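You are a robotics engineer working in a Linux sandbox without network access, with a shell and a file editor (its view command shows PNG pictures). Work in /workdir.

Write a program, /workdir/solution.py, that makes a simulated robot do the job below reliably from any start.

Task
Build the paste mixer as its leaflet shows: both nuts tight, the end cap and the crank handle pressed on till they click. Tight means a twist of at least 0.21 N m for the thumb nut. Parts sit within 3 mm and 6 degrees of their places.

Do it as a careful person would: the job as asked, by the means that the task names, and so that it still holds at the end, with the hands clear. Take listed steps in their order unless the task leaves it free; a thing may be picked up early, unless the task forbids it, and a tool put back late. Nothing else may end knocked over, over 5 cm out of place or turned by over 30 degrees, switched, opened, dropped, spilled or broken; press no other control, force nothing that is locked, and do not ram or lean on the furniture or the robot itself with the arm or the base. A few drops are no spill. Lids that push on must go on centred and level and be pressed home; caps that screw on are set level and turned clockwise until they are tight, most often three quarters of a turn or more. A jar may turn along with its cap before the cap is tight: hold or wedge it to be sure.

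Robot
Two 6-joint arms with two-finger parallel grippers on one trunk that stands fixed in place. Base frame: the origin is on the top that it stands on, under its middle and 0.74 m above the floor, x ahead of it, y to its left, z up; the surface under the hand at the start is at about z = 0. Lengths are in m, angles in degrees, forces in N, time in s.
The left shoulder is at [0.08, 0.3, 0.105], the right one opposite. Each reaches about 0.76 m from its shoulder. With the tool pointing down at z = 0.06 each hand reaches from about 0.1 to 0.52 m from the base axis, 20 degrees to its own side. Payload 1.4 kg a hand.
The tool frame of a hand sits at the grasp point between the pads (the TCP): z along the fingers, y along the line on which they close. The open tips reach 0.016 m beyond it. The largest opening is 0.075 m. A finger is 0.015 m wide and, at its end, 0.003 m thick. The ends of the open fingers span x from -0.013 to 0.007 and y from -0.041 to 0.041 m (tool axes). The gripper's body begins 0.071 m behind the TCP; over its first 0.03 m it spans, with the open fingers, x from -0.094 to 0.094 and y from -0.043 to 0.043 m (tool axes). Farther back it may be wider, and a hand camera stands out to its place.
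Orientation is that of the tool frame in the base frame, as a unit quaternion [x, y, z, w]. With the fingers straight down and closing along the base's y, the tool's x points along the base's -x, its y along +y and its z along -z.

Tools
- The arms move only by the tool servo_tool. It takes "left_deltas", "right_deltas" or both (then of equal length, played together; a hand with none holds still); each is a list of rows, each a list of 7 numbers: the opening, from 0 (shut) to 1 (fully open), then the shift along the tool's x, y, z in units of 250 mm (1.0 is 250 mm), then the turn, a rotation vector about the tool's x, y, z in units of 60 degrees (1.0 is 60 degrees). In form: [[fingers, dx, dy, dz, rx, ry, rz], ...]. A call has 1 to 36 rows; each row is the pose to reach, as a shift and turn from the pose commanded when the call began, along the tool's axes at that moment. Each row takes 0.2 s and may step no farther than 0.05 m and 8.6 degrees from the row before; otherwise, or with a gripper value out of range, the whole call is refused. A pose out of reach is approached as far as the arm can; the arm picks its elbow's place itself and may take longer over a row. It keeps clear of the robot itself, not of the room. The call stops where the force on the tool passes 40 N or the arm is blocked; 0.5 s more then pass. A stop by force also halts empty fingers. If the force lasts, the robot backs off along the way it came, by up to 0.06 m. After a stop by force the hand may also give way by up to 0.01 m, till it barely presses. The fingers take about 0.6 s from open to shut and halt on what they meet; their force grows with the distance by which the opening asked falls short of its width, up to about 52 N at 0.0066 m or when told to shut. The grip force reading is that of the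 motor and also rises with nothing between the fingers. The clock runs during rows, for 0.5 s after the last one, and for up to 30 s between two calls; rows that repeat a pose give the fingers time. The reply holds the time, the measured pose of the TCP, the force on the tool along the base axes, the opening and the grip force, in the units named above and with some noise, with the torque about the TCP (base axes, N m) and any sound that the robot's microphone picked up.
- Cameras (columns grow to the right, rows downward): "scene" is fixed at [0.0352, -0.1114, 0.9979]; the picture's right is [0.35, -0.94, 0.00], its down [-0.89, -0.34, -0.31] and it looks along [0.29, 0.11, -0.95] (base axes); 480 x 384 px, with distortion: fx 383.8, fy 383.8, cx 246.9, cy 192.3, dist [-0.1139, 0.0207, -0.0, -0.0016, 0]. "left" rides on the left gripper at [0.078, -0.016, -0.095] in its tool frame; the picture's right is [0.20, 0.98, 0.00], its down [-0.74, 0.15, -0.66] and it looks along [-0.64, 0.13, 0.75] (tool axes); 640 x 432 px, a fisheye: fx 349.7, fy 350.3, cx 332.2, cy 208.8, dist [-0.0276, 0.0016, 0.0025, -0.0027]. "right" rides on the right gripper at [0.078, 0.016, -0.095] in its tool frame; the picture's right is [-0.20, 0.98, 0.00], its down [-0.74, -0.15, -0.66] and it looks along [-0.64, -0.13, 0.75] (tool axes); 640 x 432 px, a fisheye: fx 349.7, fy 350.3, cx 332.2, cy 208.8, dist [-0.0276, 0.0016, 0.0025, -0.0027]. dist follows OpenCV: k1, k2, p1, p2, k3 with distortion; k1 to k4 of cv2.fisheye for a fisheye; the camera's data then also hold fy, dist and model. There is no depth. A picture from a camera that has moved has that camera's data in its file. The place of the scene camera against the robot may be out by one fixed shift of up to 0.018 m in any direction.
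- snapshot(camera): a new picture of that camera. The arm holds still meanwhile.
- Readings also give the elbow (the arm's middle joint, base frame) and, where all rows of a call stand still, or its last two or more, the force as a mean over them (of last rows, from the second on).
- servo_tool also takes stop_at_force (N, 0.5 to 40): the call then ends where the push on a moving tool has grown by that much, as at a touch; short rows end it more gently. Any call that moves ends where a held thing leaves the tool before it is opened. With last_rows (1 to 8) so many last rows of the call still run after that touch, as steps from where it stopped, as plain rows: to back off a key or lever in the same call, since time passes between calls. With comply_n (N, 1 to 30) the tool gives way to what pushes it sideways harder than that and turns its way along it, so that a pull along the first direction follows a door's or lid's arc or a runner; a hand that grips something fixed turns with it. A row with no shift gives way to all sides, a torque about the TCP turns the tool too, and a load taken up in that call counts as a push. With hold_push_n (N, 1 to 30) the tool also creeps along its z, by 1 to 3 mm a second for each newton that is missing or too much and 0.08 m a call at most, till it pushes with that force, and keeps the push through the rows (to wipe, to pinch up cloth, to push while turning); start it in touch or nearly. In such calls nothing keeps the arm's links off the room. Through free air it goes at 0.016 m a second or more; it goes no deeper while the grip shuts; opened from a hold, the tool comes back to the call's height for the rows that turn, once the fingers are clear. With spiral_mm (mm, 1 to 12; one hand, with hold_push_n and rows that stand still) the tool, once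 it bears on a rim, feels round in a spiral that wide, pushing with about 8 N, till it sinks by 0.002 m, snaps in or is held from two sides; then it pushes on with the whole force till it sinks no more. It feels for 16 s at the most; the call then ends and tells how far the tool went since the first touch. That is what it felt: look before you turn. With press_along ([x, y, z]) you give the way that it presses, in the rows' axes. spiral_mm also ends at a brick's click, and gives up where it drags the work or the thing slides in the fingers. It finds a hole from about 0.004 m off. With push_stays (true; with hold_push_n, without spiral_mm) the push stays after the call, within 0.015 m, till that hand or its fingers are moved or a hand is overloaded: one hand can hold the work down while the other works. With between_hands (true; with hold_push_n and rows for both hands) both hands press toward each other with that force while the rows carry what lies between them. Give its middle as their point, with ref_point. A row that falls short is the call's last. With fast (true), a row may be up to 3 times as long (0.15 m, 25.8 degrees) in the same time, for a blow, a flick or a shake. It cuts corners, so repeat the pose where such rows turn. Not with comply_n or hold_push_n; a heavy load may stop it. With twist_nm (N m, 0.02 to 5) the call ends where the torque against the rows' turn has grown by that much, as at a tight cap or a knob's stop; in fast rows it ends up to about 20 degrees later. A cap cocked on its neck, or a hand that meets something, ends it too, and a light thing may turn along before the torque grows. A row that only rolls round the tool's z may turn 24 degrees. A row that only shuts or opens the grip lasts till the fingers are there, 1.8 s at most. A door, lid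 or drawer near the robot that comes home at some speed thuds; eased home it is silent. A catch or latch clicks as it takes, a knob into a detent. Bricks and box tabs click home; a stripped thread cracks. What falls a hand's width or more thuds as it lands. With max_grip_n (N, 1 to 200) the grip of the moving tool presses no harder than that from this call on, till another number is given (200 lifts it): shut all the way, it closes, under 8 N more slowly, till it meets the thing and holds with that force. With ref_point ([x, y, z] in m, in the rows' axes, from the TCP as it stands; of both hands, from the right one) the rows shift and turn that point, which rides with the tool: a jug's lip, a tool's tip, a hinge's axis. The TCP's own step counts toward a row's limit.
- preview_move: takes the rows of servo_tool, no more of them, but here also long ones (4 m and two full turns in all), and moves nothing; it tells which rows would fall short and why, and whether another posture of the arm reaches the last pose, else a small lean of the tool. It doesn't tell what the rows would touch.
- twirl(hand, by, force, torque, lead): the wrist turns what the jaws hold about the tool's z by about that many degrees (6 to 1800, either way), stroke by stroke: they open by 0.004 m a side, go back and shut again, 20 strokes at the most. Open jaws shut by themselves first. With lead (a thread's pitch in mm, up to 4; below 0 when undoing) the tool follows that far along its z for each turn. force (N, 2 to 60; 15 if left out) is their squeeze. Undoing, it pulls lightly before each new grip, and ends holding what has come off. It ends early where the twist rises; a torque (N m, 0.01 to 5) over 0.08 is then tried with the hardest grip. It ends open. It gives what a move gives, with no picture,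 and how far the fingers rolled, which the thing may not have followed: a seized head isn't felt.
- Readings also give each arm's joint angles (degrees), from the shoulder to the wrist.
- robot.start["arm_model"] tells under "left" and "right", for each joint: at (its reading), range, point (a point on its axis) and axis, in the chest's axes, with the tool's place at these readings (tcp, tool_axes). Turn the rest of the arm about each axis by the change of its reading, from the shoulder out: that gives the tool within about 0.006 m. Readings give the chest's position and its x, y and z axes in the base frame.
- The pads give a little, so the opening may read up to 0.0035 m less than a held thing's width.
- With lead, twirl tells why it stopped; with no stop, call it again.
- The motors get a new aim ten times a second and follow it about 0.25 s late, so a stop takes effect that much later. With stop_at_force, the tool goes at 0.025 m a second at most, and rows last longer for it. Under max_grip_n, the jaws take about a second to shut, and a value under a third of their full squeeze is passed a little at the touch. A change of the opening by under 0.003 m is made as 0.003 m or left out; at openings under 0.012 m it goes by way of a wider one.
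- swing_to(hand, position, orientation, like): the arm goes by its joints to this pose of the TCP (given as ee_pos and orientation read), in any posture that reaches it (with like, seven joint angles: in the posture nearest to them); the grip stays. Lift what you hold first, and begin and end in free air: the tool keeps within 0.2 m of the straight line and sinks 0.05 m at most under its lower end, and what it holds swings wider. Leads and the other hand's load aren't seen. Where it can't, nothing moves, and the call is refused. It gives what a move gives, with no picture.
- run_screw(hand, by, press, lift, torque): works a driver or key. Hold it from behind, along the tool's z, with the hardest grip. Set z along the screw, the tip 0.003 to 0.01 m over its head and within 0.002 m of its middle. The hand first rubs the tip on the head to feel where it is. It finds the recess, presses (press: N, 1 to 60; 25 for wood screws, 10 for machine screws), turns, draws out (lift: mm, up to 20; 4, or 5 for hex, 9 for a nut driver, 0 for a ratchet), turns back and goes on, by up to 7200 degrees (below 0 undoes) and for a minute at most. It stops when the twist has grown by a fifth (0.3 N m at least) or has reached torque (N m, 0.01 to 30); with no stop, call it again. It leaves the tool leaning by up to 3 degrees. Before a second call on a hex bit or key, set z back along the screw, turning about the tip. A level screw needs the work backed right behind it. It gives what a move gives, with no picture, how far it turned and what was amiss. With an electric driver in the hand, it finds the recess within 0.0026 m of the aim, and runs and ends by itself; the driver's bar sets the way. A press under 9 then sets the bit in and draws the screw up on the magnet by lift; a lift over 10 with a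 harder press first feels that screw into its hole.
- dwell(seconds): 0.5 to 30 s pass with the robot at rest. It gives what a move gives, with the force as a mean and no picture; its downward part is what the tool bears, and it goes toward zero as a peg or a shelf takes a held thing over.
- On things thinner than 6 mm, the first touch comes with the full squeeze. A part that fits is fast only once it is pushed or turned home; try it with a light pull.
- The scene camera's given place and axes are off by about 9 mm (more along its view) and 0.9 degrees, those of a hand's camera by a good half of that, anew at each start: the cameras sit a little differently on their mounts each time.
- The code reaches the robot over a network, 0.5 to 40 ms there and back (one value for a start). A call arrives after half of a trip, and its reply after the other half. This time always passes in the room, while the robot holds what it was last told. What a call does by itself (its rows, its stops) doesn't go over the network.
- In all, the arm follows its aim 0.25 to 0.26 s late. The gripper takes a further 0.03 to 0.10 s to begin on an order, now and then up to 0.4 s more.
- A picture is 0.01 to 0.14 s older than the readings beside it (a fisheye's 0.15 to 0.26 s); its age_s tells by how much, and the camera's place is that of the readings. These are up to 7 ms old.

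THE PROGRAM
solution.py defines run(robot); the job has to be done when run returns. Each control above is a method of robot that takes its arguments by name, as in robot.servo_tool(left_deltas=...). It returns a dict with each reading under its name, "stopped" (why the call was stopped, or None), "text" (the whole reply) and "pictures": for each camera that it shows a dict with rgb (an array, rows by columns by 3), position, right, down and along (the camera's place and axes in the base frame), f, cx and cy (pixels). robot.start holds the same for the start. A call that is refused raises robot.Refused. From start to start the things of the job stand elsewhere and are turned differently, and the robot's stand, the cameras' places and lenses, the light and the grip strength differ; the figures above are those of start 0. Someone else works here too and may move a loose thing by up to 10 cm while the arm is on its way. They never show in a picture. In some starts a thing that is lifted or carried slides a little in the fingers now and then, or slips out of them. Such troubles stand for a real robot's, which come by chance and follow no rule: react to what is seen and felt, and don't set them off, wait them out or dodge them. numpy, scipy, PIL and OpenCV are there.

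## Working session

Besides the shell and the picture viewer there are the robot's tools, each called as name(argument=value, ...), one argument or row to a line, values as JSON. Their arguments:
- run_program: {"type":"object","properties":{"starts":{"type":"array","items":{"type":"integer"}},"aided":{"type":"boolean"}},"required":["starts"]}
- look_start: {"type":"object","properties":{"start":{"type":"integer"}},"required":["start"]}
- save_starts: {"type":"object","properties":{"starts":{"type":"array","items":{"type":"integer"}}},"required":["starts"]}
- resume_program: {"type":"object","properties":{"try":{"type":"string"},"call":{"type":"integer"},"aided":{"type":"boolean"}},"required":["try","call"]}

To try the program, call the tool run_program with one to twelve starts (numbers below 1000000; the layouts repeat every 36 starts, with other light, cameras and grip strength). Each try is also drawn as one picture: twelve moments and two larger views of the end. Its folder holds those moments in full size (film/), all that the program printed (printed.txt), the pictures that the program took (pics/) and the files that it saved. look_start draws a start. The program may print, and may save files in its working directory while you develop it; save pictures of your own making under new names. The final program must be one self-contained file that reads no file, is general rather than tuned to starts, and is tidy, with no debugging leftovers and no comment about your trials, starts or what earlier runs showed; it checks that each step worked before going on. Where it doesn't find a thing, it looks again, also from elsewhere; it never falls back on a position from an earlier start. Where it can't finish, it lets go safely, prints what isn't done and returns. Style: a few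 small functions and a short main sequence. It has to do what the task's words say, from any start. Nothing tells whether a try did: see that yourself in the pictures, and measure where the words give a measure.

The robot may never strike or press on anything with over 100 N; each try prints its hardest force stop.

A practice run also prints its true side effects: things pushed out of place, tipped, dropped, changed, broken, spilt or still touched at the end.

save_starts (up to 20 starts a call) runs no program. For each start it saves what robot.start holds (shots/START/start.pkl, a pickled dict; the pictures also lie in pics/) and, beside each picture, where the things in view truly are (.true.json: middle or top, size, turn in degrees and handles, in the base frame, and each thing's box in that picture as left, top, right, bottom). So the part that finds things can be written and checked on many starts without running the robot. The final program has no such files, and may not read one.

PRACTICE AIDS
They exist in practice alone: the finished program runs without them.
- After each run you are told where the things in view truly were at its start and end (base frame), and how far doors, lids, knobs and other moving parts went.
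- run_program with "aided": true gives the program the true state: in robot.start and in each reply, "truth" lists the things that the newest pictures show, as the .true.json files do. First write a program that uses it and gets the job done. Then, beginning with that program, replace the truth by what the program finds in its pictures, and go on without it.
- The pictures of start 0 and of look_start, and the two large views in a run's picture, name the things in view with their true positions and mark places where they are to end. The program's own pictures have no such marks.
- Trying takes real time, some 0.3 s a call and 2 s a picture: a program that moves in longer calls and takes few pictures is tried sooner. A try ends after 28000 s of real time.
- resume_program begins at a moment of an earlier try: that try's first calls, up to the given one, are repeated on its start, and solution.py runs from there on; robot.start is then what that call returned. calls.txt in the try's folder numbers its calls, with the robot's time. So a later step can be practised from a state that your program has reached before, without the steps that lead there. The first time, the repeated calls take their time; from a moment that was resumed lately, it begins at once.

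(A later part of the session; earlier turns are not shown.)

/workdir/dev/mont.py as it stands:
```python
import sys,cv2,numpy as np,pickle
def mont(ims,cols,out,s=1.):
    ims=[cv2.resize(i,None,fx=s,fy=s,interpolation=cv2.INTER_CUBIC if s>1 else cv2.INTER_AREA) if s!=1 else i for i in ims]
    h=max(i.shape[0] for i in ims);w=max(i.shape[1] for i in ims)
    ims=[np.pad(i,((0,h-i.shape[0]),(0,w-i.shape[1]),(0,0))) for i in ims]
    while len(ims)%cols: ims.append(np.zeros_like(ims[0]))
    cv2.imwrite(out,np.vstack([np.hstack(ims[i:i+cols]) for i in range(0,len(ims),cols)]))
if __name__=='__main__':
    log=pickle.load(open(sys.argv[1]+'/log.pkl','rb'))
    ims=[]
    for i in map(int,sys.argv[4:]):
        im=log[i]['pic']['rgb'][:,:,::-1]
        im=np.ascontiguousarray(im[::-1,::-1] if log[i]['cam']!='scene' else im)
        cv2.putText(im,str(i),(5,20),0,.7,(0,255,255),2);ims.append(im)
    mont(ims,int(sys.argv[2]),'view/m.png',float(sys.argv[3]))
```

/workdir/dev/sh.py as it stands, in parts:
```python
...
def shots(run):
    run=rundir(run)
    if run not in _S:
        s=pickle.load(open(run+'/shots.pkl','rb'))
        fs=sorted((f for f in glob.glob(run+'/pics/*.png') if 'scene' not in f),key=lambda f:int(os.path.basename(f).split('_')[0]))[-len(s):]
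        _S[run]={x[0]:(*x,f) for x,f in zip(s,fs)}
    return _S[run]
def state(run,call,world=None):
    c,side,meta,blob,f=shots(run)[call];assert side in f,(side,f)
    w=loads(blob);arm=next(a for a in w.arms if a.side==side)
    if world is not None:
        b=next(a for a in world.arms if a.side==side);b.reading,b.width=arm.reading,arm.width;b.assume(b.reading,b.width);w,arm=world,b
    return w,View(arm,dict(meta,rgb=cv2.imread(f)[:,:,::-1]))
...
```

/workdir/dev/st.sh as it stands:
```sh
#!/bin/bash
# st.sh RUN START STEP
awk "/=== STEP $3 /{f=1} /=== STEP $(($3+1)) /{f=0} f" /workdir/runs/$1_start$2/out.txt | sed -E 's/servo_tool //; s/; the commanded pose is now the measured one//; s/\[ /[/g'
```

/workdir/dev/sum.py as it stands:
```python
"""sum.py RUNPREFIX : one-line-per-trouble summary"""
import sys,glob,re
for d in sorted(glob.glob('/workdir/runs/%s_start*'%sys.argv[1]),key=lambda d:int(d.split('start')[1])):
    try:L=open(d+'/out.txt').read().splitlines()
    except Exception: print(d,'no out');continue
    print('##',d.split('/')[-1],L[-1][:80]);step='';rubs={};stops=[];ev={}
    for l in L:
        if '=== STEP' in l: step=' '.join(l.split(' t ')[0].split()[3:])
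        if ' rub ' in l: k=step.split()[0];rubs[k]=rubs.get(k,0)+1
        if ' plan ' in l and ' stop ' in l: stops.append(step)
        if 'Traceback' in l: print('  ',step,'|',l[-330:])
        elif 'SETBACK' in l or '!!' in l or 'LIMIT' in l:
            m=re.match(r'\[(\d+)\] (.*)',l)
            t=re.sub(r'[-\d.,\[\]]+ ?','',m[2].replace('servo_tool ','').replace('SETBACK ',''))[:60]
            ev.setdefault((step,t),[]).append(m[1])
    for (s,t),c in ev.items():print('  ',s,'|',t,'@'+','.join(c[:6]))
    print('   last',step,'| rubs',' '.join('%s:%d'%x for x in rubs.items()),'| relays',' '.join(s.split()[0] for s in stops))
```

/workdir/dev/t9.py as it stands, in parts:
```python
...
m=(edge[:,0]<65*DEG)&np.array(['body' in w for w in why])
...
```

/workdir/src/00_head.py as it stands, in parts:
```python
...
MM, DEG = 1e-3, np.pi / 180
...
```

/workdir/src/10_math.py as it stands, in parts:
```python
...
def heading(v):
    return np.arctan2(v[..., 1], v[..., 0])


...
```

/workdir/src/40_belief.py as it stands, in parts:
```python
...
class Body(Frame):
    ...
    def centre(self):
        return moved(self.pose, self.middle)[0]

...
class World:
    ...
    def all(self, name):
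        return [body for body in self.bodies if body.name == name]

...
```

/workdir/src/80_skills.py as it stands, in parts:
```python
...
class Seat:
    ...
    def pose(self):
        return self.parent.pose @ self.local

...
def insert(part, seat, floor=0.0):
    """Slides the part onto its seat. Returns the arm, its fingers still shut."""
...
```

run_program(
  starts=[80,81,82,83,84,85,86,87,91,92],
  aided=true,
)

```text
start 80: the program ran to its end; ended at 1269 s after 1024 calls; force stops 0; side effects: none; picture: runs/036_start80/film.png
truly, at the start (base frame, m): mixer base middle [0.355, 0.03, 0.066], turned -90.0 degrees; mixer bowl middle [0.224, 0.305, 0.024], turned 85.0 degrees; gear deck middle [0.39, 0.315, 0.025], turned -93.0 degrees; gear cover middle [0.471, 0.31, 0.015], turned -93.0 degrees; long sleeve middle [0.46, 0.154, 0.028], turned -96.0 degrees; short sleeve middle [0.218, 0.095, 0.015], turned -10.0 degrees; beater middle [0.372, -0.212, 0.013], turned 158.0 degrees; small gear middle [0.329, -0.364, 0.01], turned 64.0 degrees; long sleeve middle [0.232, -0.036, 0.028], turned 10.0 degrees; short sleeve middle [0.362, -0.298, 0.015], turned 57.0 degrees; beater middle [0.117, -0.129, 0.013], turned 93.0 degrees; small gear middle [0.561, -0.223, 0.01], turned 59.0 degrees; bush middle [0.223, 0.199, 0.004], turned -11.0 degrees; drive gear middle [0.214, -0.406, 0.035], turned -122.0 degrees; crank arm middle [0.166, -0.053, 0.015], turned 8.0 degrees; thumb nut middle [0.496, -0.005, 0.007], turned -20.0 degrees
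truly, at the end (base frame, m): mixer base middle [0.355, 0.03, 0.066], turned -90.0 degrees; mixer bowl middle [0.356, 0.03, 0.04], turned -42.0 degrees; gear deck middle [0.355, 0.03, 0.085], turned -90.0 degrees; gear cover middle [0.471, 0.31, 0.015], turned -93.0 degrees; long sleeve middle [0.355, 0.134, 0.044], turned -95.0 degrees; short sleeve middle [0.218, 0.095, 0.015], turned -10.0 degrees; beater middle [0.234, -0.285, 0.013], turned 155.0 degrees; small gear middle [0.329, -0.364, 0.01], turned 64.0 degrees; long sleeve middle [0.355, -0.074, 0.044], turned 10.0 degrees; short sleeve middle [0.362, -0.298, 0.015], turned 57.0 degrees; beater middle [0.117, -0.129, 0.013], turned 93.0 degrees; small gear middle [0.561, -0.223, 0.01], turned 59.0 degrees; bush middle [0.355, -0.031, 0.082], turned -55.0 degrees; drive gear middle [0.214, -0.406, 0.035], turned -122.0 degrees; crank arm middle [0.166, -0.053, 0.015], turned 8.0 degrees; thumb nut middle [0.496, -0.005, 0.007], turned -20.0 degrees
Setback: the beater is nowhere to be seen
Setback: the beater is nowhere to be seen
Setback: the beater is nowhere to be seen
Setback: the beater is nowhere to be seen
Setback: the beater is nowhere to be seen
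Not done: the beater and all that follows it.

start 81: the program ran to its end; ended at 1632 s after 1303 calls; force stops 0; side effects: none; picture: runs/036_start81/film.png
truly, at the start (base frame, m): mixer base middle [0.353, 0.135, 0.066], turned -89.0 degrees; mixer bowl middle [0.246, 0.358, 0.024], turned 14.0 degrees; gear deck middle [0.395, 0.437, 0.025], turned -85.0 degrees; gear cover middle [0.477, 0.444, 0.015], turned -85.0 degrees; long sleeve middle [0.162, 0.05, 0.028], turned 100.0 degrees; short sleeve middle [0.507, 0.029, 0.015], turned 170.0 degrees; beater middle [0.227, 0.107, 0.013], turned -4.0 degrees; small gear middle [0.198, -0.045, 0.01], turned 69.0 degrees; long sleeve middle [0.101, 0.073, 0.028], turned -173.0 degrees; short sleeve middle [0.49, 0.217, 0.015], turned -72.0 degrees; beater middle [0.492, -0.255, 0.013], turned 117.0 degrees; small gear middle [0.229, 0.234, 0.01], turned -179.0 degrees; bush middle [0.324, -0.164, 0.004], turned -96.0 degrees; drive gear middle [0.336, -0.078, 0.035], turned 47.0 degrees; crank arm middle [0.26, -0.133, 0.015], turned -74.0 degrees; thumb nut middle [0.119, 0.177, 0.007], turned -101.0 degrees
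truly, at the end (base frame, m): mixer base middle [0.353, 0.135, 0.066], turned -89.0 degrees; mixer bowl middle [0.356, 0.132, 0.04], turned -118.0 degrees; gear deck middle [0.354, 0.134, 0.085], turned -89.0 degrees; gear cover middle [0.353, 0.135, 0.111], turned -89.0 degrees; short sleeve middle [0.356, 0.031, 0.093], turned 141.0 degrees; small gear middle [0.353, 0.153, 0.096], turned 91.0 degrees; long sleeve middle [0.356, 0.031, 0.044], turned 158.0 degrees; beater middle [0.354, 0.116, 0.064], turned 136.0 degrees; small gear middle [0.354, 0.115, 0.096], turned 136.0 degrees; drive gear middle [0.355, 0.074, 0.121], turned 91.0 degrees; crank arm middle [0.26, -0.133, 0.015], turned -74.0 degrees; thumb nut middle [0.195, -0.128, 0.007], turned 129.0 degrees; crank handle middle [0.552, -0.144, 0.011], turned -157.0 degrees; end cap middle [0.419, -0.195, 0.007], turned 43.0 degrees; column middle [0.265, -0.435, 0.024], turned -90.0 degrees; boiler middle [0.27, -0.54, 0.033], turned -90.0 degrees
Setback: the bush was not where it had been seen
Setback: slip
Setback: the nut is nowhere to be seen
Setback: the nut is nowhere to be seen
Setback: no grip reaches the nut
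Setback: the nut is nowhere to be seen
Not done: the nut and all that follows it.

start 82: the program ran to its end; ended at 1707 s after 1473 calls; force stops 0; side effects: none; picture: runs/036_start82/film.png
truly, at the start (base frame, m): mixer base middle [0.348, -0.193, 0.066], turned 89.0 degrees; mixer bowl middle [0.162, 0.143, 0.024], turned -72.0 degrees; gear deck middle [0.418, 0.215, 0.025], turned -90.0 degrees; gear cover middle [0.5, 0.214, 0.015], turned -90.0 degrees; long sleeve middle [0.483, -0.172, 0.028], turned -163.0 degrees; short sleeve middle [0.228, -0.201, 0.015], turned -37.0 degrees; beater middle [0.375, -0.421, 0.013], turned 113.0 degrees; small gear middle [0.307, -0.506, 0.01], turned -88.0 degrees; long sleeve middle [0.326, 0.11, 0.028], turned -31.0 degrees; short sleeve middle [0.17, 0.034, 0.015], turned -158.0 degrees; beater middle [0.214, -0.441, 0.013], turned -117.0 degrees; small gear middle [0.302, -0.431, 0.01], turned 175.0 degrees; bush middle [0.346, 0.069, 0.004], turned -81.0 degrees; drive gear middle [0.082, -0.062, 0.035], turned -103.0 degrees; crank arm middle [0.547, -0.383, 0.015], turned 147.0 degrees; thumb nut middle [0.357, -0.002, 0.007], turned 66.0 degrees
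truly, at the end (base frame, m): mixer base middle [0.348, -0.193, 0.066], turned 89.0 degrees; mixer bowl middle [0.349, -0.193, 0.04], turned -120.0 degrees; gear deck middle [0.348, -0.193, 0.085], turned -91.0 degrees; gear cover middle [0.348, -0.193, 0.11], turned -92.0 degrees; long sleeve middle [0.351, -0.089, 0.044], turned -147.0 degrees; short sleeve middle [0.351, -0.089, 0.093], turned 22.0 degrees; beater middle [0.348, -0.175, 0.064], turned -2.0 degrees; small gear middle [0.348, -0.175, 0.095], turned -1.0 degrees; long sleeve middle [0.346, -0.297, 0.044], turned -78.0 degrees; short sleeve middle [0.345, -0.298, 0.093], turned 96.0 degrees; beater middle [0.348, -0.211, 0.064], turned 103.0 degrees; small gear middle [0.348, -0.211, 0.095], turned -77.0 degrees; drive gear middle [0.346, -0.255, 0.12], turned -88.0 degrees; crank arm middle [0.347, -0.277, 0.148], turned -88.0 degrees; thumb nut middle [0.351, -0.089, 0.12], turned -84.0 degrees; thumb nut middle [0.345, -0.297, 0.12], turned 99.0 degrees
Setback: slip
Setback: slip
Setback: slip
Setback: no grip reaches the cap
Setback: the cap sits badly in the fingers
Setback: the cap does not go down
Setback: the cap does not go down
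Not done: the cap and all that follows it.

start 83: the program ran to its end; ended at 1842 s after 1501 calls; force stops 0; side effects: none; picture: runs/036_start83/film.png
truly, at the start (base frame, m): mixer base middle [0.31, 0.037, 0.066], turned 91.0 degrees; mixer bowl middle [0.202, 0.34, 0.024], turned 48.0 degrees; gear deck middle [0.414, 0.304, 0.025], turned -91.0 degrees; gear cover middle [0.496, 0.303, 0.015], turned -91.0 degrees; long sleeve middle [0.285, 0.222, 0.028], turned 124.0 degrees; short sleeve middle [0.163, -0.038, 0.015], turned -132.0 degrees; beater middle [0.329, -0.194, 0.013], turned 76.0 degrees; small gear middle [0.137, -0.161, 0.01], turned -16.0 degrees; long sleeve middle [0.419, -0.03, 0.028], turned -11.0 degrees; short sleeve middle [0.143, 0.104, 0.015], turned -26.0 degrees; beater middle [0.465, 0.124, 0.013], turned 9.0 degrees; small gear middle [0.384, -0.314, 0.01], turned -168.0 degrees; bush middle [0.305, -0.344, 0.004], turned 101.0 degrees; drive gear middle [0.251, -0.263, 0.035], turned 178.0 degrees; crank arm middle [0.545, -0.198, 0.015], turned -174.0 degrees; thumb nut middle [0.32, -0.14, 0.007], turned 0.0 degrees
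truly, at the end (base frame, m): mixer base middle [0.31, 0.037, 0.066], turned 91.0 degrees; mixer bowl middle [0.311, 0.037, 0.04], turned 49.0 degrees; gear deck middle [0.31, 0.038, 0.085], turned -89.0 degrees; gear cover middle [0.31, 0.038, 0.11], turned -89.0 degrees; short sleeve middle [0.311, -0.067, 0.093], turned -116.0 degrees; long sleeve middle [0.312, -0.067, 0.044], turned -40.0 degrees; drive gear middle [0.311, -0.024, 0.121], turned -90.0 degrees; crank arm middle [0.311, -0.046, 0.148], turned -90.0 degrees; thumb nut middle [0.308, 0.141, 0.12], turned -62.0 degrees; thumb nut middle [0.312, -0.067, 0.12], turned 55.0 degrees; crank handle middle [0.31, -0.07, 0.156], turned -9.0 degrees; end cap middle [0.311, -0.025, 0.153], turned -88.0 degrees; column middle [0.265, -0.535, 0.024], turned -90.0 degrees; dome middle [0.365, -0.555, 0.029], turned -90.0 degrees; plate rest middle [0.454, 0.304, 0.006], turned -91.0 degrees; boiler middle [0.27, -0.64, 0.033], turned -90.0 degrees
Setback: slip
Setback: no grip reaches the nut
Setback: no grip reaches the nut
Setback: no grip reaches the nut
Setback: slip
Setback: the crank was not where it had been seen
Setback: slip
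Setback: slip
Setback: slip
The paste mixer is built.

start 84: the program ran to its end; ended at 1698 s after 1408 calls; force stops 0; side effects: none; picture: runs/036_start84/film.png
truly, at the start (base frame, m): mixer base middle [0.361, 0.081, 0.066], turned -92.0 degrees; mixer bowl middle [0.204, 0.352, 0.024], turned 0.0 degrees; gear deck middle [0.41, 0.376, 0.025], turned -86.0 degrees; gear cover middle [0.491, 0.383, 0.015], turned -86.0 degrees; long sleeve middle [0.139, -0.039, 0.028], turned 21.0 degrees; short sleeve middle [0.345, 0.378, 0.015], turned -15.0 degrees; beater middle [0.486, 0.094, 0.013], turned 137.0 degrees; small gear middle [0.363, -0.162, 0.01], turned 58.0 degrees; long sleeve middle [0.205, 0.201, 0.028], turned -160.0 degrees; short sleeve middle [0.291, -0.151, 0.015], turned 104.0 degrees; beater middle [0.261, -0.093, 0.013], turned 95.0 degrees; small gear middle [0.168, 0.117, 0.01], turned -77.0 degrees; bush middle [0.075, -0.007, 0.004], turned 63.0 degrees; drive gear middle [0.216, -0.251, 0.035], turned 61.0 degrees; crank arm middle [0.491, -0.041, 0.015], turned -11.0 degrees; thumb nut middle [0.246, 0.069, 0.007], turned 22.0 degrees
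truly, at the end (base frame, m): mixer base middle [0.361, 0.081, 0.066], turned -92.0 degrees; mixer bowl middle [0.357, 0.083, 0.04], turned -140.0 degrees; gear deck middle [0.361, 0.082, 0.085], turned -92.0 degrees; gear cover middle [0.361, 0.082, 0.111], turned -92.0 degrees; long sleeve middle [0.358, -0.022, 0.044], turned -11.0 degrees; short sleeve middle [0.364, 0.185, 0.093], turned -62.0 degrees; beater middle [0.362, 0.1, 0.064], turned 88.0 degrees; small gear middle [0.362, 0.101, 0.096], turned 88.0 degrees; short sleeve middle [0.358, -0.022, 0.093], turned 177.0 degrees; small gear middle [0.359, 0.064, 0.097], turned -57.0 degrees; drive gear middle [0.359, 0.021, 0.121], turned -175.0 degrees; crank arm middle [0.491, -0.041, 0.015], turned -11.0 degrees; thumb nut middle [0.348, 0.08, 0.027], turned 54.0 degrees; thumb nut middle [0.533, -0.205, 0.007], turned 64.0 degrees; crank handle middle [0.241, -0.039, 0.011], turned 144.0 degrees; end cap middle [0.381, -0.328, 0.007], turned -171.0 degrees
Setback: slip
Setback: the nut is nowhere to be seen
Setback: the nut is nowhere to be seen
Setback: the nut is nowhere to be seen
Setback: the nut is nowhere to be seen
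Not done: the nut and all that follows it.

start 85: the program ran to its end; ended at 1602 s after 1440 calls; force stops 0; side effects: none; picture: runs/036_start85/film.png
truly, at the start (base frame, m): mixer base middle [0.355, 0.23, 0.066], turned -90.0 degrees; mixer bowl middle [0.164, 0.482, 0.024], turned -29.0 degrees; gear deck middle [0.394, 0.606, 0.025], turned -110.0 degrees; gear cover middle [0.464, 0.505, 0.015], turned -103.0 degrees; long sleeve middle [0.163, 0.244, 0.028], turned -87.0 degrees; short sleeve middle [0.247, 0.262, 0.015], turned 29.0 degrees; beater middle [0.148, 0.004, 0.013], turned -145.0 degrees; small gear middle [0.33, -0.165, 0.01], turned -152.0 degrees; long sleeve middle [0.233, 0.337, 0.028], turned -61.0 degrees; short sleeve middle [0.134, -0.096, 0.015], turned 175.0 degrees; beater middle [0.247, 0.124, 0.013], turned -144.0 degrees; small gear middle [0.49, 0.171, 0.01], turned -43.0 degrees; bush middle [0.251, 0.028, 0.004], turned -113.0 degrees; drive gear middle [0.095, 0.12, 0.035], turned 16.0 degrees; crank arm middle [0.475, 0.275, 0.015], turned 113.0 degrees; thumb nut middle [0.382, 0.026, 0.007], turned -126.0 degrees
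truly, at the end (base frame, m): mixer base middle [0.355, 0.23, 0.066], turned -90.0 degrees; mixer bowl middle [0.353, 0.231, 0.04], turned 146.0 degrees; gear deck middle [0.355, 0.23, 0.085], turned -90.0 degrees; gear cover middle [0.355, 0.231, 0.11], turned -90.0 degrees; long sleeve middle [0.355, 0.126, 0.044], turned -117.0 degrees; short sleeve middle [0.355, 0.126, 0.093], turned 175.0 degrees; drive gear middle [0.355, 0.169, 0.121], turned 7.0 degrees; crank arm middle [0.358, 0.147, 0.148], turned -84.0 degrees; thumb nut middle [0.355, 0.334, 0.12], turned -56.0 degrees; thumb nut middle [0.355, 0.126, 0.12], turned 112.0 degrees; crank handle middle [0.361, 0.123, 0.156], turned -146.0 degrees; end cap middle [0.355, 0.168, 0.153], turned 117.0 degrees; column middle [0.265, -0.335, 0.024], turned -90.0 degrees; boiler middle [0.27, -0.44, 0.033], turned -90.0 degrees; dome middle [0.365, -0.355, 0.029], turned -90.0 degrees; petal basket middle [0.375, -0.45, 0.025], turned -90.0 degrees
Setback: the bowl was not where it had been seen
Setback: the cover is not in the fingers
Setback: slip
Setback: slip
Setback: the cap has not stayed in its place
The paste mixer is built.

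start 86: the program ran to its end; ended at 1520 s after 1361 calls; force stops 0; side effects: none; picture: runs/036_start86/film.png
truly, at the start (base frame, m): mixer base middle [0.298, 0.102, 0.066], turned -84.0 degrees; mixer bowl middle [0.236, 0.437, 0.024], turned 71.0 degrees; gear deck middle [0.397, 0.435, 0.025], turned -91.0 degrees; gear cover middle [0.479, 0.434, 0.015], turned -91.0 degrees; long sleeve middle [0.188, 0.171, 0.028], turned -163.0 degrees; short sleeve middle [0.233, 0.287, 0.015], turned 38.0 degrees; beater middle [0.429, -0.212, 0.013], turned -115.0 degrees; small gear middle [0.202, -0.089, 0.01], turned 31.0 degrees; long sleeve middle [0.18, 0.019, 0.028], turned -131.0 degrees; short sleeve middle [0.43, 0.178, 0.015], turned 36.0 degrees; beater middle [0.441, -0.031, 0.013], turned 104.0 degrees; small gear middle [0.363, -0.335, 0.01], turned 49.0 degrees; bush middle [0.221, -0.219, 0.004], turned -101.0 degrees; drive gear middle [0.089, -0.143, 0.035], turned -36.0 degrees; crank arm middle [0.462, 0.244, 0.015], turned -81.0 degrees; thumb nut middle [0.098, 0.051, 0.007], turned 67.0 degrees
truly, at the end (base frame, m): mixer base middle [0.298, 0.102, 0.066], turned -84.0 degrees; mixer bowl middle [0.298, 0.102, 0.04], turned -67.0 degrees; gear deck middle [0.298, 0.102, 0.085], turned -84.0 degrees; gear cover middle [0.298, 0.102, 0.11], turned -84.0 degrees; drive gear middle [0.304, 0.041, 0.121], turned 9.0 degrees; crank arm middle [0.308, 0.019, 0.148], turned -81.0 degrees; thumb nut middle [0.287, 0.206, 0.12], turned 82.0 degrees; thumb nut middle [0.308, -0.001, 0.12], turned 122.0 degrees; crank handle middle [0.312, -0.004, 0.157], turned 163.0 degrees; end cap middle [0.304, 0.04, 0.153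], turned 125.0 degrees; column middle [0.265, -0.435, 0.024], turned -90.0 degrees; boiler middle [0.27, -0.54, 0.033], turned -90.0 degrees; dome middle [0.365, -0.455, 0.029], turned -90.0 degrees; petal basket middle [0.375, -0.55, 0.025], turned -90.0 degrees; plate rest middle [0.437, 0.435, 0.006], turned -91.0 degrees; swan neck middle [0.465, -0.48, 0.058], turned -90.0 degrees
Setback: the small gear cannot reach its place in this grip
Setback: slip
Setback: slip
The paste mixer is built.

start 87: the program ran to its end; ended at 1958 s after 1647 calls; force stops 0; side effects: none; picture: runs/036_start87/film.png
truly, at the start (base frame, m): mixer base middle [0.358, 0.134, 0.066], turned -85.0 degrees; mixer bowl middle [0.203, 0.421, 0.024], turned 174.0 degrees; gear deck middle [0.411, 0.423, 0.025], turned -86.0 degrees; gear cover middle [0.492, 0.429, 0.015], turned -86.0 degrees; long sleeve middle [0.22, 0.166, 0.028], turned -180.0 degrees; short sleeve middle [0.171, 0.06, 0.015], turned -91.0 degrees; beater middle [0.505, 0.19, 0.013], turned -73.0 degrees; small gear middle [0.059, -0.144, 0.01], turned -94.0 degrees; long sleeve middle [0.47, 0.075, 0.028], turned -24.0 degrees; short sleeve middle [0.261, -0.174, 0.015], turned -41.0 degrees; beater middle [0.292, -0.047, 0.013], turned 80.0 degrees; small gear middle [0.125, -0.06, 0.01], turned -90.0 degrees; drive gear middle [0.233, 0.087, 0.035], turned 26.0 degrees; crank arm middle [0.533, -0.152, 0.015], turned 99.0 degrees; thumb nut middle [0.252, -0.241, 0.007], turned 75.0 degrees; thumb nut middle [0.497, -0.266, 0.007], turned -94.0 degrees
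truly, at the end (base frame, m): mixer base middle [0.358, 0.134, 0.066], turned -85.0 degrees; mixer bowl middle [0.358, 0.134, 0.04], turned 23.0 degrees; gear deck middle [0.358, 0.135, 0.085], turned -85.0 degrees; gear cover middle [0.358, 0.135, 0.11], turned -85.0 degrees; beater middle [0.357, 0.153, 0.064], turned 125.0 degrees; small gear middle [0.356, 0.154, 0.095], turned -55.0 degrees; long sleeve middle [0.368, 0.03, 0.044], turned -49.0 degrees; small gear middle [0.36, 0.117, 0.095], turned -99.0 degrees; drive gear middle [0.364, 0.073, 0.121], turned 1.0 degrees; crank arm middle [0.363, 0.05, 0.148], turned -89.0 degrees; thumb nut middle [0.367, 0.031, 0.12], turned -81.0 degrees; crank handle middle [0.363, 0.026, 0.156], turned -68.0 degrees; end cap middle [0.363, 0.072, 0.153], turned -116.0 degrees; column middle [0.265, -0.435, 0.024], turned -90.0 degrees; boiler middle [0.27, -0.54, 0.033], turned -90.0 degrees; dome middle [0.365, -0.455, 0.029], turned -90.0 degrees
Setback: stopped in row 4 (right hand): the held thing left the tool; the commanded pose is now the measured one
Setback: slip
Setback: no grip reaches the nut
Setback: something is in the arm's way
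Setback: the crank was not where it had been seen
Setback: slip
Setback: slip
Setback: the cap was not where it had been seen
The paste mixer is built.

start 91: the program ran to its end; ended at 1396 s after 1227 calls; force stops 0; side effects: none; picture: runs/036_start91/film.png
truly, at the start (base frame, m): mixer base middle [0.337, -0.013, 0.066], turned -87.0 degrees; mixer bowl middle [0.245, 0.307, 0.024], turned -125.0 degrees; gear deck middle [0.42, 0.258, 0.025], turned -90.0 degrees; gear cover middle [0.502, 0.258, 0.015], turned -90.0 degrees; long sleeve middle [0.123, 0.177, 0.028], turned -178.0 degrees; short sleeve middle [0.162, 0.175, 0.015], turned 95.0 degrees; beater middle [0.182, 0.031, 0.013], turned -72.0 degrees; small gear middle [0.113, -0.112, 0.01], turned 9.0 degrees; long sleeve middle [0.238, -0.013, 0.028], turned -156.0 degrees; short sleeve middle [0.184, -0.188, 0.015], turned 21.0 degrees; beater middle [0.371, -0.243, 0.013], turned 59.0 degrees; small gear middle [0.168, -0.285, 0.01], turned -84.0 degrees; bush middle [0.345, -0.18, 0.004], turned 68.0 degrees; drive gear middle [0.517, -0.353, 0.035], turned -8.0 degrees; crank arm middle [0.518, -0.025, 0.015], turned 107.0 degrees; thumb nut middle [0.266, -0.308, 0.007], turned 164.0 degrees
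truly, at the end (base frame, m): mixer base middle [0.337, -0.013, 0.066], turned -87.0 degrees; mixer bowl middle [0.337, -0.014, 0.04], turned 116.0 degrees; gear deck middle [0.337, -0.014, 0.085], turned -87.0 degrees; gear cover middle [0.337, -0.013, 0.11], turned -87.0 degrees; long sleeve middle [0.343, -0.117, 0.044], turned -10.0 degrees; beater middle [0.336, 0.004, 0.064], turned 63.0 degrees; small gear middle [0.338, -0.031, 0.095], turned 18.0 degrees; short sleeve middle [0.343, -0.117, 0.093], turned -36.0 degrees; beater middle [0.338, -0.031, 0.064], turned 108.0 degrees; drive gear middle [0.34, -0.074, 0.121], turned 3.0 degrees; crank arm middle [0.341, -0.096, 0.148], turned -87.0 degrees; thumb nut middle [0.332, 0.09, 0.12], turned 143.0 degrees; thumb nut middle [0.342, -0.117, 0.12], turned 7.0 degrees; crank handle middle [0.341, -0.12, 0.157], turned -89.0 degrees; end cap middle [0.34, -0.075, 0.153], turned 153.0 degrees; column middle [0.265, -0.535, 0.024], turned -90.0 degrees
Setback: slip
Setback: slip
The paste mixer is built.

start 92: the program ran to its end; ended at 1613 s after 1358 calls; force stops 0; side effects: none; picture: runs/036_start92/film.png
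truly, at the start (base frame, m): mixer base middle [0.314, 0.124, 0.066], turned -77.0 degrees; mixer bowl middle [0.236, 0.47, 0.024], turned -81.0 degrees; gear deck middle [0.409, 0.398, 0.025], turned -91.0 degrees; gear cover middle [0.491, 0.397, 0.015], turned -91.0 degrees; long sleeve middle [0.34, 0.468, 0.028], turned 150.0 degrees; short sleeve middle [0.453, 0.104, 0.015], turned 32.0 degrees; beater middle [0.202, -0.267, 0.013], turned 18.0 degrees; small gear middle [0.533, -0.172, 0.01], turned -60.0 degrees; long sleeve middle [0.305, -0.061, 0.028], turned 161.0 degrees; short sleeve middle [0.5, 0.069, 0.015], turned 172.0 degrees; beater middle [0.288, -0.145, 0.013], turned -5.0 degrees; small gear middle [0.414, -0.249, 0.01], turned -46.0 degrees; bush middle [0.191, -0.133, 0.004], turned -17.0 degrees; drive gear middle [0.046, -0.109, 0.035], turned 32.0 degrees; crank arm middle [0.482, 0.2, 0.015], turned -117.0 degrees; thumb nut middle [0.152, 0.091, 0.007], turned 176.0 degrees
truly, at the end (base frame, m): mixer base middle [0.314, 0.124, 0.066], turned -77.0 degrees; mixer bowl middle [0.313, 0.123, 0.04], turned 156.0 degrees; gear deck middle [0.314, 0.123, 0.085], turned -77.0 degrees; gear cover middle [0.314, 0.124, 0.11], turned -77.0 degrees; beater middle [0.319, 0.106, 0.064], turned 118.0 degrees; small gear middle [0.318, 0.106, 0.095], turned -63.0 degrees; long sleeve middle [0.338, 0.023, 0.044], turned 159.0 degrees; short sleeve middle [0.337, 0.022, 0.093], turned 140.0 degrees; small gear middle [0.31, 0.141, 0.095], turned 72.0 degrees; drive gear middle [0.328, 0.063, 0.121], turned -163.0 degrees; crank arm middle [0.334, 0.042, 0.148], turned -74.0 degrees; thumb nut middle [0.337, 0.022, 0.12], turned 30.0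 degrees; thumb nut middle [0.291, 0.225, 0.12], turned -130.0 degrees; crank handle middle [0.341, 0.02, 0.157], turned -100.0 degrees; end cap middle [0.328, 0.063, 0.153], turned -34.0 degrees; column middle [0.265, -0.435, 0.024], turned -90.0 degrees
Setback: no free way for the arm
Setback: no free way for the arm
Setback: the small gear cannot reach its place in this grip
Setback: slip
Setback: the nut is not in the fingers
Setback: slip
The paste mixer is built.
```

```bash
cd /workdir; ls runs/036_start80 | tr '\n' ' '; python3 dev/sum.py 036 | grep -v "heard''snap" | cut -c1-150; dev/st.sh 036 80 5 | cut -c1-140 | head -30; grep "locate beater" runs/036_start80/out.txt | head -3
```

```text
calls.txt cp00.bin cp01.bin cp02.bin cp03.bin cp04.bin cp05.bin film film.png out.txt pics plays.pkl printed.txt shots.pkl solution.py ## 036_start80 [1024] END t 1261 real 1142 cpu 115
   5 beater | the beater is nowhere to be seen @566,679,790,912,1023
   last 5 beater | rubs 1:1 | relays 5
## 036_start81 [1303] END t 1632 real 1641 cpu 206
   4 bush | the bush was not where it had been seen @332
   13 nut | !! None ('heard''thud') @750
   13 nut | !! TESTDROP nut at  @753
   13 nut | slip @753
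   13 nut | the nut is nowhere to be seen @925,1111,1301
   13 nut | no grip reaches the nut @1136
   last 13 nut | rubs 1:1 8:2 | relays 6
## 036_start82 [1473] END t 1707 real 2714 cpu 175
   13 nut | !! None ('heard''thud') @731
   13 nut | !! TESTDROP nut at  @734
   13 nut | slip @734
   14 nut | !! None ('heard''thud') @867
   14 nut | !! TESTDROP nut at  @870
   14 nut | slip @870
   16 cap | !! None ('heard''thud') @1053
   16 cap | !! TESTDROP cap at  @1056
   16 cap | slip @1056
   16 cap | no grip reaches the cap @1092
   16 cap | the cap sits badly in the fingers @1169
   16 cap | the cap does not go down @1317,1439
   last 16 cap | rubs 0:4 1:6 5:11 16:90 | relays 5 6 16 16
## 036_start83 [1501] END t 1842 real 2682 cpu 236
   13 nut | !! None ('heard''thud') @776
   13 nut | !! TESTDROP nut at  @779
   13 nut | slip @779
   13 nut | no grip reaches the nut @813,831,846
   14 nut | !! None ('heard''thud') @992
   14 nut | !! TESTDROP nut at  @995
   14 nut | slip @995
   15 crank | the crank was not where it had been seen @1113
   15 crank | !! None ('heard''thud') @1130
   15 crank | !! TESTDROP crank at  @1133
   15 crank | slip @1133
   16 cap | !! None ('heard''thud') @1239
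   16 cap | !! TESTDROP cap at  @1242
   16 cap | slip @1242
   17 handle | !! None ('heard''thud') @1340
   17 handle | !! TESTDROP handle at  @1343
   17 handle | slip @1343
   last 18 bowl | rubs 5:3 16:5 17:10 | relays 6 6 13 16 17
## 036_start84 [1408] END t 1691 real 1794 cpu 180
   13 nut | !! TESTDROP nut at  @809
   13 nut | slip @809
   13 nut | the nut is nowhere to be seen @1005,1136,1274,1407
   last 13 nut | rubs 5:1 6:1 8:20 | relays 5 13
## 036_start85 [1440] END t 1602 real 2347 cpu 122
   2 bowl | the bowl was not where it had been seen @241
   12 cover | !! stopped in row (left hand): the held thing left the tool; @789
   12 cover | the cover is not in the fingers @791
   13 nut | !! TESTDROP nut at  @885
   13 nut | slip @885
   13 nut | !! stopped in row (left hand): the held thing left the tool; @987,989
   16 cap | !! TESTDROP cap at  @1203
   16 cap | slip @1203
   16 cap | the cap has not stayed in its place @1307
   last 18 bowl | rubs 12:4 16:18 | relays 3 5 12 15 16 16
## 036_start86 [1361] END t 1520 real 2102 cpu 106
   9 small gear | the small gear cannot reach its place in this grip @688
   14 nut | !! None ('heard''thud') @994
   14 nut | !! TESTDROP nut at  @997
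   14 nut | slip @997
   15 crank | !! TESTDROP crank at  @1165
   15 crank | slip @1165
   last 18 bowl | rubs 1:2 4:1 5:14 | relays 5 14 15
## 036_start87 [1647] END t 1958 real 2715 cpu 224
   6 beater | !! stopped in row (right hand): the held thing left the tool @494
   6 beater | stopped in row (right hand): the held thing left the tool; t @494
   13 nut | !! None ('heard''thud') @845
   13 nut | !! TESTDROP nut at  @848
   13 nut | slip @848
   13 nut | no grip reaches the nut @885
   13 nut | something is in the arm's way @897
   15 crank | the crank was not where it had been seen @1156
   15 crank | !! None ('heard''thud') @1205
   15 crank | !! TESTDROP crank at  @1208
   15 crank | slip @1208
   16 cap | !! None ('heard''thud') @1320
   16 cap | !! TESTDROP cap at  @1323
   16 cap | slip @1323
   16 cap | the cap was not where it had been seen @1479
   last 18 bowl | rubs 1:12 12:2 13:7 17:3 | relays 5 6 13 13 15 15 15 16 16
## 036_start91 [1227] END t 1396 real 1917 cpu 86
   15 crank | !! None ('heard''thud') @968
   15 crank | !! TESTDROP crank at  @971
   15 crank | slip @971
   16 cap | !! None ('heard''thud') @1080
   16 cap | !! TESTDROP cap at  @1083
   16 cap | slip @1083
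   last 18 bowl | rubs  | relays 5 6 15 15
## 036_start92 [1358] END t 1613 real 2187 cpu 135
   7 drive gear | no free way for the arm @458,458
   9 small gear | the small gear cannot reach its place in this grip @548
   14 nut | !! TESTDROP nut at  @839
   14 nut | slip @839
   14 nut | !! stopped in row (right hand): the held thing left the tool @869
   14 nut | the nut is not in the fingers @871
   17 handle | !! None ('heard''thud') @1276
   17 handle | !! TESTDROP handle at  @1279
   17 handle | slip @1279
   last 18 bowl | rubs 5:1 | relays 6 14
[415] === STEP 5 beater t 444 real 513 cpu 37
[415] plan beater left cost 6.7 stop 10 tilt 48 aside -0
[420] seen 0.92
[423] seen 0.91
[429] gripped beater width 6.7 off [-1.3 0.1 -0.7] | err [0. -0.3 -1.8] tilt 83/85 dyaw 4
[432] held 0.86 [-2.5 -0.1 -0.4 0.2 -2.4 0.2] w 6.7 mixer 1.00 | err [1.1 -1.1 1.6] tilt 84/84 dyaw 14
[439] plan beater left cost 2.4 2 tilt 45 aside 0
[443] seen 0.21
[454] locate beater 0.19 (array([272.3, -380.5, 7.9]), True)
[464] locate beater 0.0 (array([272.3, -380.5, 7.9]), True)
[474] locate beater 0.0 (array([272.3, -380.5, 7.9]), True)
[566] locate beater 0.45 (array([48.8, -315.5, 8. ]), True)
[566] FOUND beater False [325.5 -283.7 12.8] | err [10.5 -162.7 -0.2] tilt 83/81 dyaw -37
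[566] SETBACK the beater is nowhere to be seen
[576] locate beater 0.0 (array([48.8, -315.5, 8. ]), True)
[587] locate beater 0.0 (array([48.8, -315.5, 8. ]), True)
[679] locate beater 0.41 (array([49.1, -315. , 8. ]), True)
[679] FOUND beater False [325. -283.4 12.9] | err [10. -162.4 -0.1] tilt 83/81 dyaw -37
[679] SETBACK the beater is nowhere to be seen
[688] locate beater 0.0 (array([49.1, -315. , 8. ]), True)
[698] locate beater 0.0 (array([49.1, -315. , 8. ]), True)
[790] locate beater 0.32 (array([439.4, 313.7, 8. ]), True)
[790] FOUND beater False [-238.9 77.1 13.2] | err [-397.9 315.1 0.2] tilt 83/83 dyaw -3
[790] SETBACK the beater is nowhere to be seen
[799] locate beater 0.43 (array([492.9, 397.3, 7.9]), True)
[809] locate beater 0.0 (array([492.9, 397.3, 7.9]), True)
[820] locate beater 0.0 (array([492.9, 397.3, 7.9]), True)
[912] locate beater 0.43 (array([52.6, -322.7, 7.9]), True)
[912] FOUND beater False [327. -283.7 12.8] | err [12. -162.7 -0.2] tilt 83/81 dyaw -27
[912] SETBACK the beater is nowhere to be seen
[115] locate beater 0.9 (array([ 87.2, -135.8, 8. ]), True)
[115] locate beater 0.94 (array([ 369.9, -249.2, 7.8]), True)
[454] locate beater 0.19 (array([ 272.3, -380.5, 7.9]), True)
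```

```bash
cd /workdir && cat dev/mv.py; python3 - <<'E'
import sys;sys.path.insert(0,'/workdir/dev')
from sh import *
print([c for c in shots('036_start80') if 430<c<480])
for c in (439,443):
    w,v=state('036_start80',c);print([ (np.int32(b.centre/MM),round(heading(b.pose[:3,2])/DEG)) for b in w.all('beater')],np.int32(w.all('base')[0].centre/MM))
print([(b.name,np.int32(b.centre/MM),np.int32(b.size/MM)) for b in w.bodies if b.known and norm(b.centre[:2]-[.24,-.3])<.15])
E
```

```text
"""mv.py RUN cols size  start:call[:name[!]] ...  (nearest shot at or before the call)"""
import sys;sys.path.insert(0,'/workdir/dev')
from sh import *
ims=[];size=int(sys.argv[3])
for a in sys.argv[4:]:
    s,c,*names=a.split(':');r='/workdir/runs/%s_start%s'%(sys.argv[1],s);c=max(k for k in shots(r) if k<=int(c));w,v=state(r,c)
    for n in names or ['-']:
        if n=='-': im=whole(v,size)
        elif n=='o': im=cv2.resize(overlay(w,v),(size*640//432,size),interpolation=cv2.INTER_AREA)
        elif n=='c': im=np.ascontiguousarray(cv2.resize(whole(v,432)[132:,160:460],(size,size),interpolation=cv2.INTER_CUBIC))
        else: im=draw(v,nearest(w,v,n.strip('!')),size,n[-1]!='!')
        cv2.putText(im,'%s:%d'%(s,c),(3,size-6),0,.5,(0,255,255),1);ims.append(im)
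mont(ims,int(sys.argv[2]),'/workdir/view/m.png')
[432, 439, 443, 448, 451, 454, 457, 460, 464, 468, 471, 474, 477]
[(array([ 127, -129,   13], dtype=int32), 6), (array([ 247, -258,   12], dtype=int32), 74)] [365  32  67]
[(array([ 127, -129,   13], dtype=int32), 6), (array([ 247, -258,   12], dtype=int32), 74)] [365  32  67]
[('hand', array([ 270, -173,  194], dtype=int32), array([103,  89, 134], dtype=int32)), ('finger', array([ 277, -239,  105], dtype=int32), array([84, 25, 81], dtype=int32)), ('finger', array([ 230, -225,  105], dtype=int32), array([84, 25, 81], dtype=int32)), ('hand', array([ 159, -346,  348], dtype=int32), array([103,  89, 134], dtype=int32)), ('finger', array([ 209, -339,  249], dtype=int32), array([84, 25, 81], dtype=int32)), ('finger', array([ 190, -385,  249], dtype=int32), array([84, 25, 81], dtype=int32)), ('drive gear', array([ 228, -406,   34], dtype=int32), array([53, 53, 69], dtype=int32)), ('short sleeve', array([ 375, -296,   15], dtype=int32), array([19, 19, 30], dtype=int32)), ('beater', array([ 247, -258,   12], dtype=int32), array([29, 29, 83], dtype=int32)), ('small gear', array([ 342, -362,    9], dtype=int32), array([41, 41, 19], dtype=int32)), ('handle', array([ 240, -291,   11], dtype=int32), array([21, 21, 30], dtype=int32))]
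```

```bash
cd /workdir && python3 dev/mv.py 036 3 300 80:439:- 80:443:- 80:448:- 80:439:beater! 80:443:beater! 80:443:handle!; grep "locate handle" runs/03[56]_start80/out.txt | head
```

```text
runs/035_start80/out.txt:[115] locate handle 1.0 (array([ 225.8, -284.8, 11.1]), True)
runs/036_start80/out.txt:[115] locate handle 1.0 (array([ 226.6, -285.4, 11.1]), True)
```

View /workdir/view/m.png

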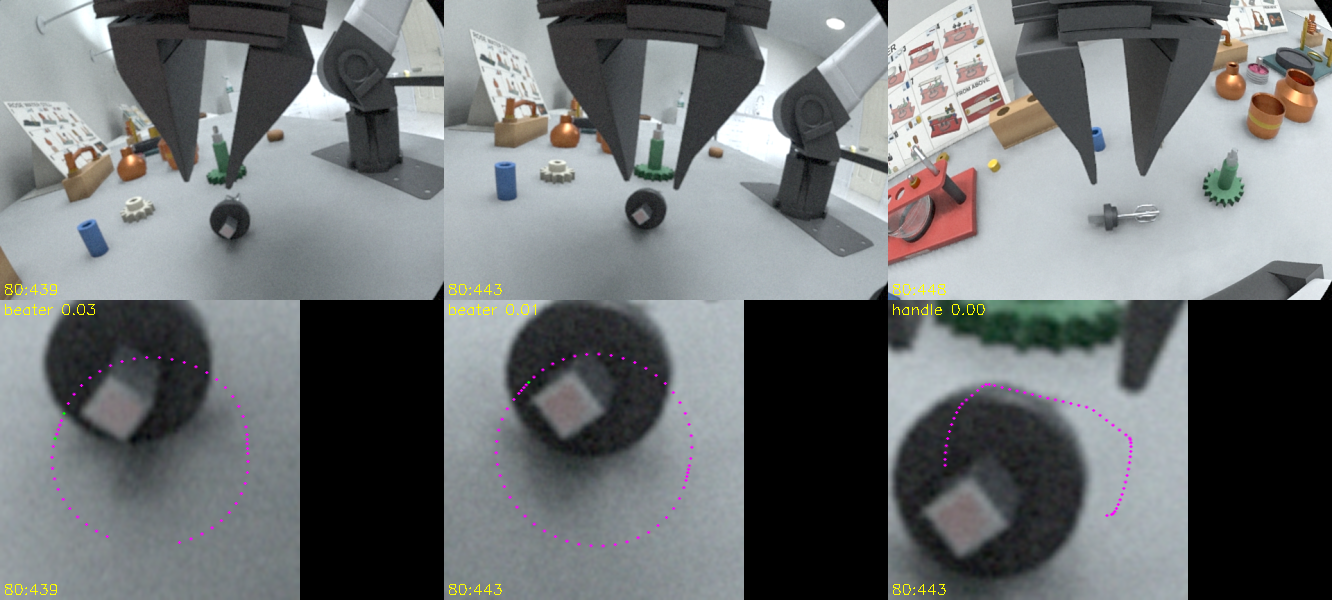

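```bash
cd /workdir && for s in 80 81 82 83 84 85 86 87 91 92; do echo "#$s"; grep -E "RIM|BOWL|=== STEP" runs/036_start$s/out.txt | python3 -c "
import sys,re
st=0;o=[]
for l in sys.stdin:
    if 'STEP' in l: st=int(l.split()[3])
    elif 'RIM' in l: m=re.findall(r'\[ ?([-\d. ]+)\]',l);o.append('%d:RIM(%s | e %s)'%(st,' '.join(m[1].split()[:2]),' '.join(m[2].split()[:2]) if len(m)>2 else ''))
    elif st>2: o.append('%d:%s'%(st,' '.join(l.split(']')[:2])))
print(' '.join(o))"; done
```

```text
#80
2:RIM(-3.2 0.2 | e 0.3 -0.2) 2:RIM(1.2 -2. | e 0.1 -0.4) 2:RIM(2.8 0.3 | e -0.5 -0.2) 2:RIM(0.5 -4.7 | e 0.1 -0.4) 2:RIM(0. 0.5 | e 0.2 -0.6)
#81
2:RIM(0.5 0.3 | e -0.5 -1.2) 13:[750  BOWL [ 3. -3.
#82
2:RIM(0.3 1.3 | e -0.7 0.1)
#83
2:RIM(0.2 1.5 | e -0.5 0.2) 2:RIM(-3. -2.8 | e 0.8 -1.) 2:RIM(0.5 -0.5 | e 0.5 -0.5) 18:RIM(1.7 -0.5 | e 0.5 0.8)
#84
2:RIM(1.8 -1.5 | e 0.1 0.7) 2:RIM(3.2 -0.8 | e 0.7 0.1) 2:RIM(0.5 -3.2 | e -0.1 0.4) 2:RIM(-0.3 0. | e -0.2 0.2) 13:[806  BOWL [-4. 2.
#85
2:RIM(3.5 1.5 | e 0.5 0.5) 2:RIM(3.8 1.2 | e 0.2 0.2) 2:RIM(1.2 -0.7 | e 0.2 0.7) 18:RIM(0.8 -1. | e -0. 1.2)
#86
2:RIM(1.8 -0.2 | e 0.3 0.7) 2:RIM(1.7 -1.2 | e 0.6 -0.1) 2:RIM(2. -2. | e 0.3 0.2) 2:RIM(-2. 1.2 | e 0.3 0.2) 2:RIM(0.7 -2.3 | e 0.2 0.8) 2:RIM(-1. -2. | e 1. -0.) 2:RIM(0.3 1.3 | e 1.1 0.7) 18:RIM(-1. 1. | e 0. 1.4)
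#87
2:RIM(3.2 0.3 | e 0.1 0.5) 2:RIM(3. -2.3 | e -0.1 0.3) 2:RIM(3.2 -1.3 | e -0.1 0.6) 2:RIM(0.7 0.5 | e 0.8 -0.4) 18:RIM(-0. 1. | e 0.9 0.5)
#91
2:RIM(0.5 -1.7 | e -0.3 0.2) 2:RIM(0.5 0. | e -0.6 -0.2) 18:RIM(0. -0.5 | e -1.2 -0.4)
#92
2:RIM(1.3 -0. | e 0.1 0.3) 18:RIM(0.3 0.5 | e -0.2 1.4)
```

```bash
cd /workdir && dev/st.sh 036 81 13 | grep -E "TESTDROP|locate|FOUND|plan|SETB" | cut -c1-125 | head -32; dev/st.sh 036 83 13 | grep -E "TESTDROP|FOUND|plan|SETB" | cut -c1-125 | head -12;  dev/st.sh 036 87 13 | grep -E "TESTDROP|FOUND|plan|SETB" | cut -c1-125 | head -12
```

```text
[731] plan nut left cost 3.8 2 tilt 25 aside 0
[753] !! TESTDROP nut at [-79.3 -90.3 120.3]
[753] SETBACK slip
[762] locate nut 0.58 (array([296.2, 146.7, 30.7]), True)
[773] locate nut 0.04 (array([497.6, -78.7, 14.7]), True)
[784] locate nut 0.78 (array([380.9, -16.6, 14.7]), True)
[794] locate nut 0.72 (array([295.6, 144. , 30.8]), True)
[804] locate nut 0.8 (array([415., -11., 0.]), False)
[814] locate nut 0.57 (array([478.9, -178.3, 14.7]), True)
[907] locate nut 0.66 (array([296.4, 145.3, 30.7]), True)
[916] locate nut 0.78 (array([436.2, 266.8, 14.6]), True)
[925] locate nut 0.24 (array([479.7, 361.4, 14.7]), True)
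[925] FOUND nut False [-230.5 132.9 14.7] | err [-223.5 191.8 -16.3] tilt 90/90
[925] SETBACK the nut is nowhere to be seen
[934] locate nut 0.39 (array([324.2, 240.9, 93.2]), True)
[944] locate nut 0.72 (array([456.8, -12.6, 14.6]), True)
[953] locate nut 0.8 (array([483.8, -172.9, 0. ]), False)
[962] locate nut 0.47 (array([447.5, -27.9, 14.7]), True)
[972] locate nut 0.97 (array([375.5, -29.7, -0. ]), False)
[982] locate nut 0.72 (array([295. , 143.3, 30.9]), True)
[992] locate nut 0.77 (array([417.7, 285.6, 14.7]), True)
[1001] locate nut 0.02 (array([417.3, 375.9, 14.7]), True)
[1093] locate nut 0.61 (array([296.4, 145.3, 30.6]), True)
[1102] locate nut 0.73 (array([410.5, -4.8, 14.7]), True)
[1111] locate nut 0.24 (array([395. , -2.9, 30.7]), True)
[1111] FOUND nut False [131.6 39.7 30.8] | err [138.6 98.6 -0.2] tilt 90/90
[1111] SETBACK the nut is nowhere to be seen
[1120] locate nut 0.71 (array([379.2, 175.8, 30.6]), True)
[1120] FOUND nut True [-45. 32.5 30.6] | err [-37.9 91.4 -0.4] tilt 90/90
[1120] plan nut left cost inf 2 tilt None aside 0
[1127] locate nut 0.67 (array([294.6, 146.7, 30.7]), True)
[1136] locate nut 0.68 (array([296.1, 146. , 30.7]), True)
[757] plan nut right cost 1.9 2 tilt 32 aside 0
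[779] !! TESTDROP nut at [53. 41.4 169.7]
[779] SETBACK slip
[795] FOUND nut True [51.3 58.2 23.1] | err [0.3 -0.9 0.1] tilt 180/180
[795] plan nut left cost inf 2 tilt None aside 0
[813] FOUND nut True [50.5 58.1 23.1] | err [-0.5 -1. 0.1] tilt 180/180
[813] SETBACK no grip reaches the nut
[814] plan nut left cost inf 2 tilt None aside 0
[831] FOUND nut True [51.6 59.1 23. ] | err [0.5 -0. 0. ] tilt 180/180
[831] SETBACK no grip reaches the nut
[831] plan nut left cost inf 2 tilt None aside 0
[846] FOUND nut True [50.4 58.6 23. ] | err [-0.6 -0.6 0. ] tilt 180/180
[822] plan nut left cost 1.9 2 tilt 34 aside 0
[848] !! TESTDROP nut at [152.3 21.1 130.7]
[848] SETBACK slip
[867] FOUND nut True [156.8 -2.9 7.1] | err [5.4 -24.8 -122.9] tilt 180/1
[867] plan nut left cost inf 2 tilt None aside 0
[885] FOUND nut True [156.7 -3. 7.1] | err [5.3 -24.9 -122.9] tilt 180/1
[885] SETBACK no grip reaches the nut
[886] plan nut left cost 25.5 stop 4 tilt 131 aside -16
[897] SETBACK something is in the arm's way
[897] plan nut right cost 32.0 stop 3 tilt 132 aside 0
[925] plan nut right cost 29.3 2 tilt 97 aside 0
```

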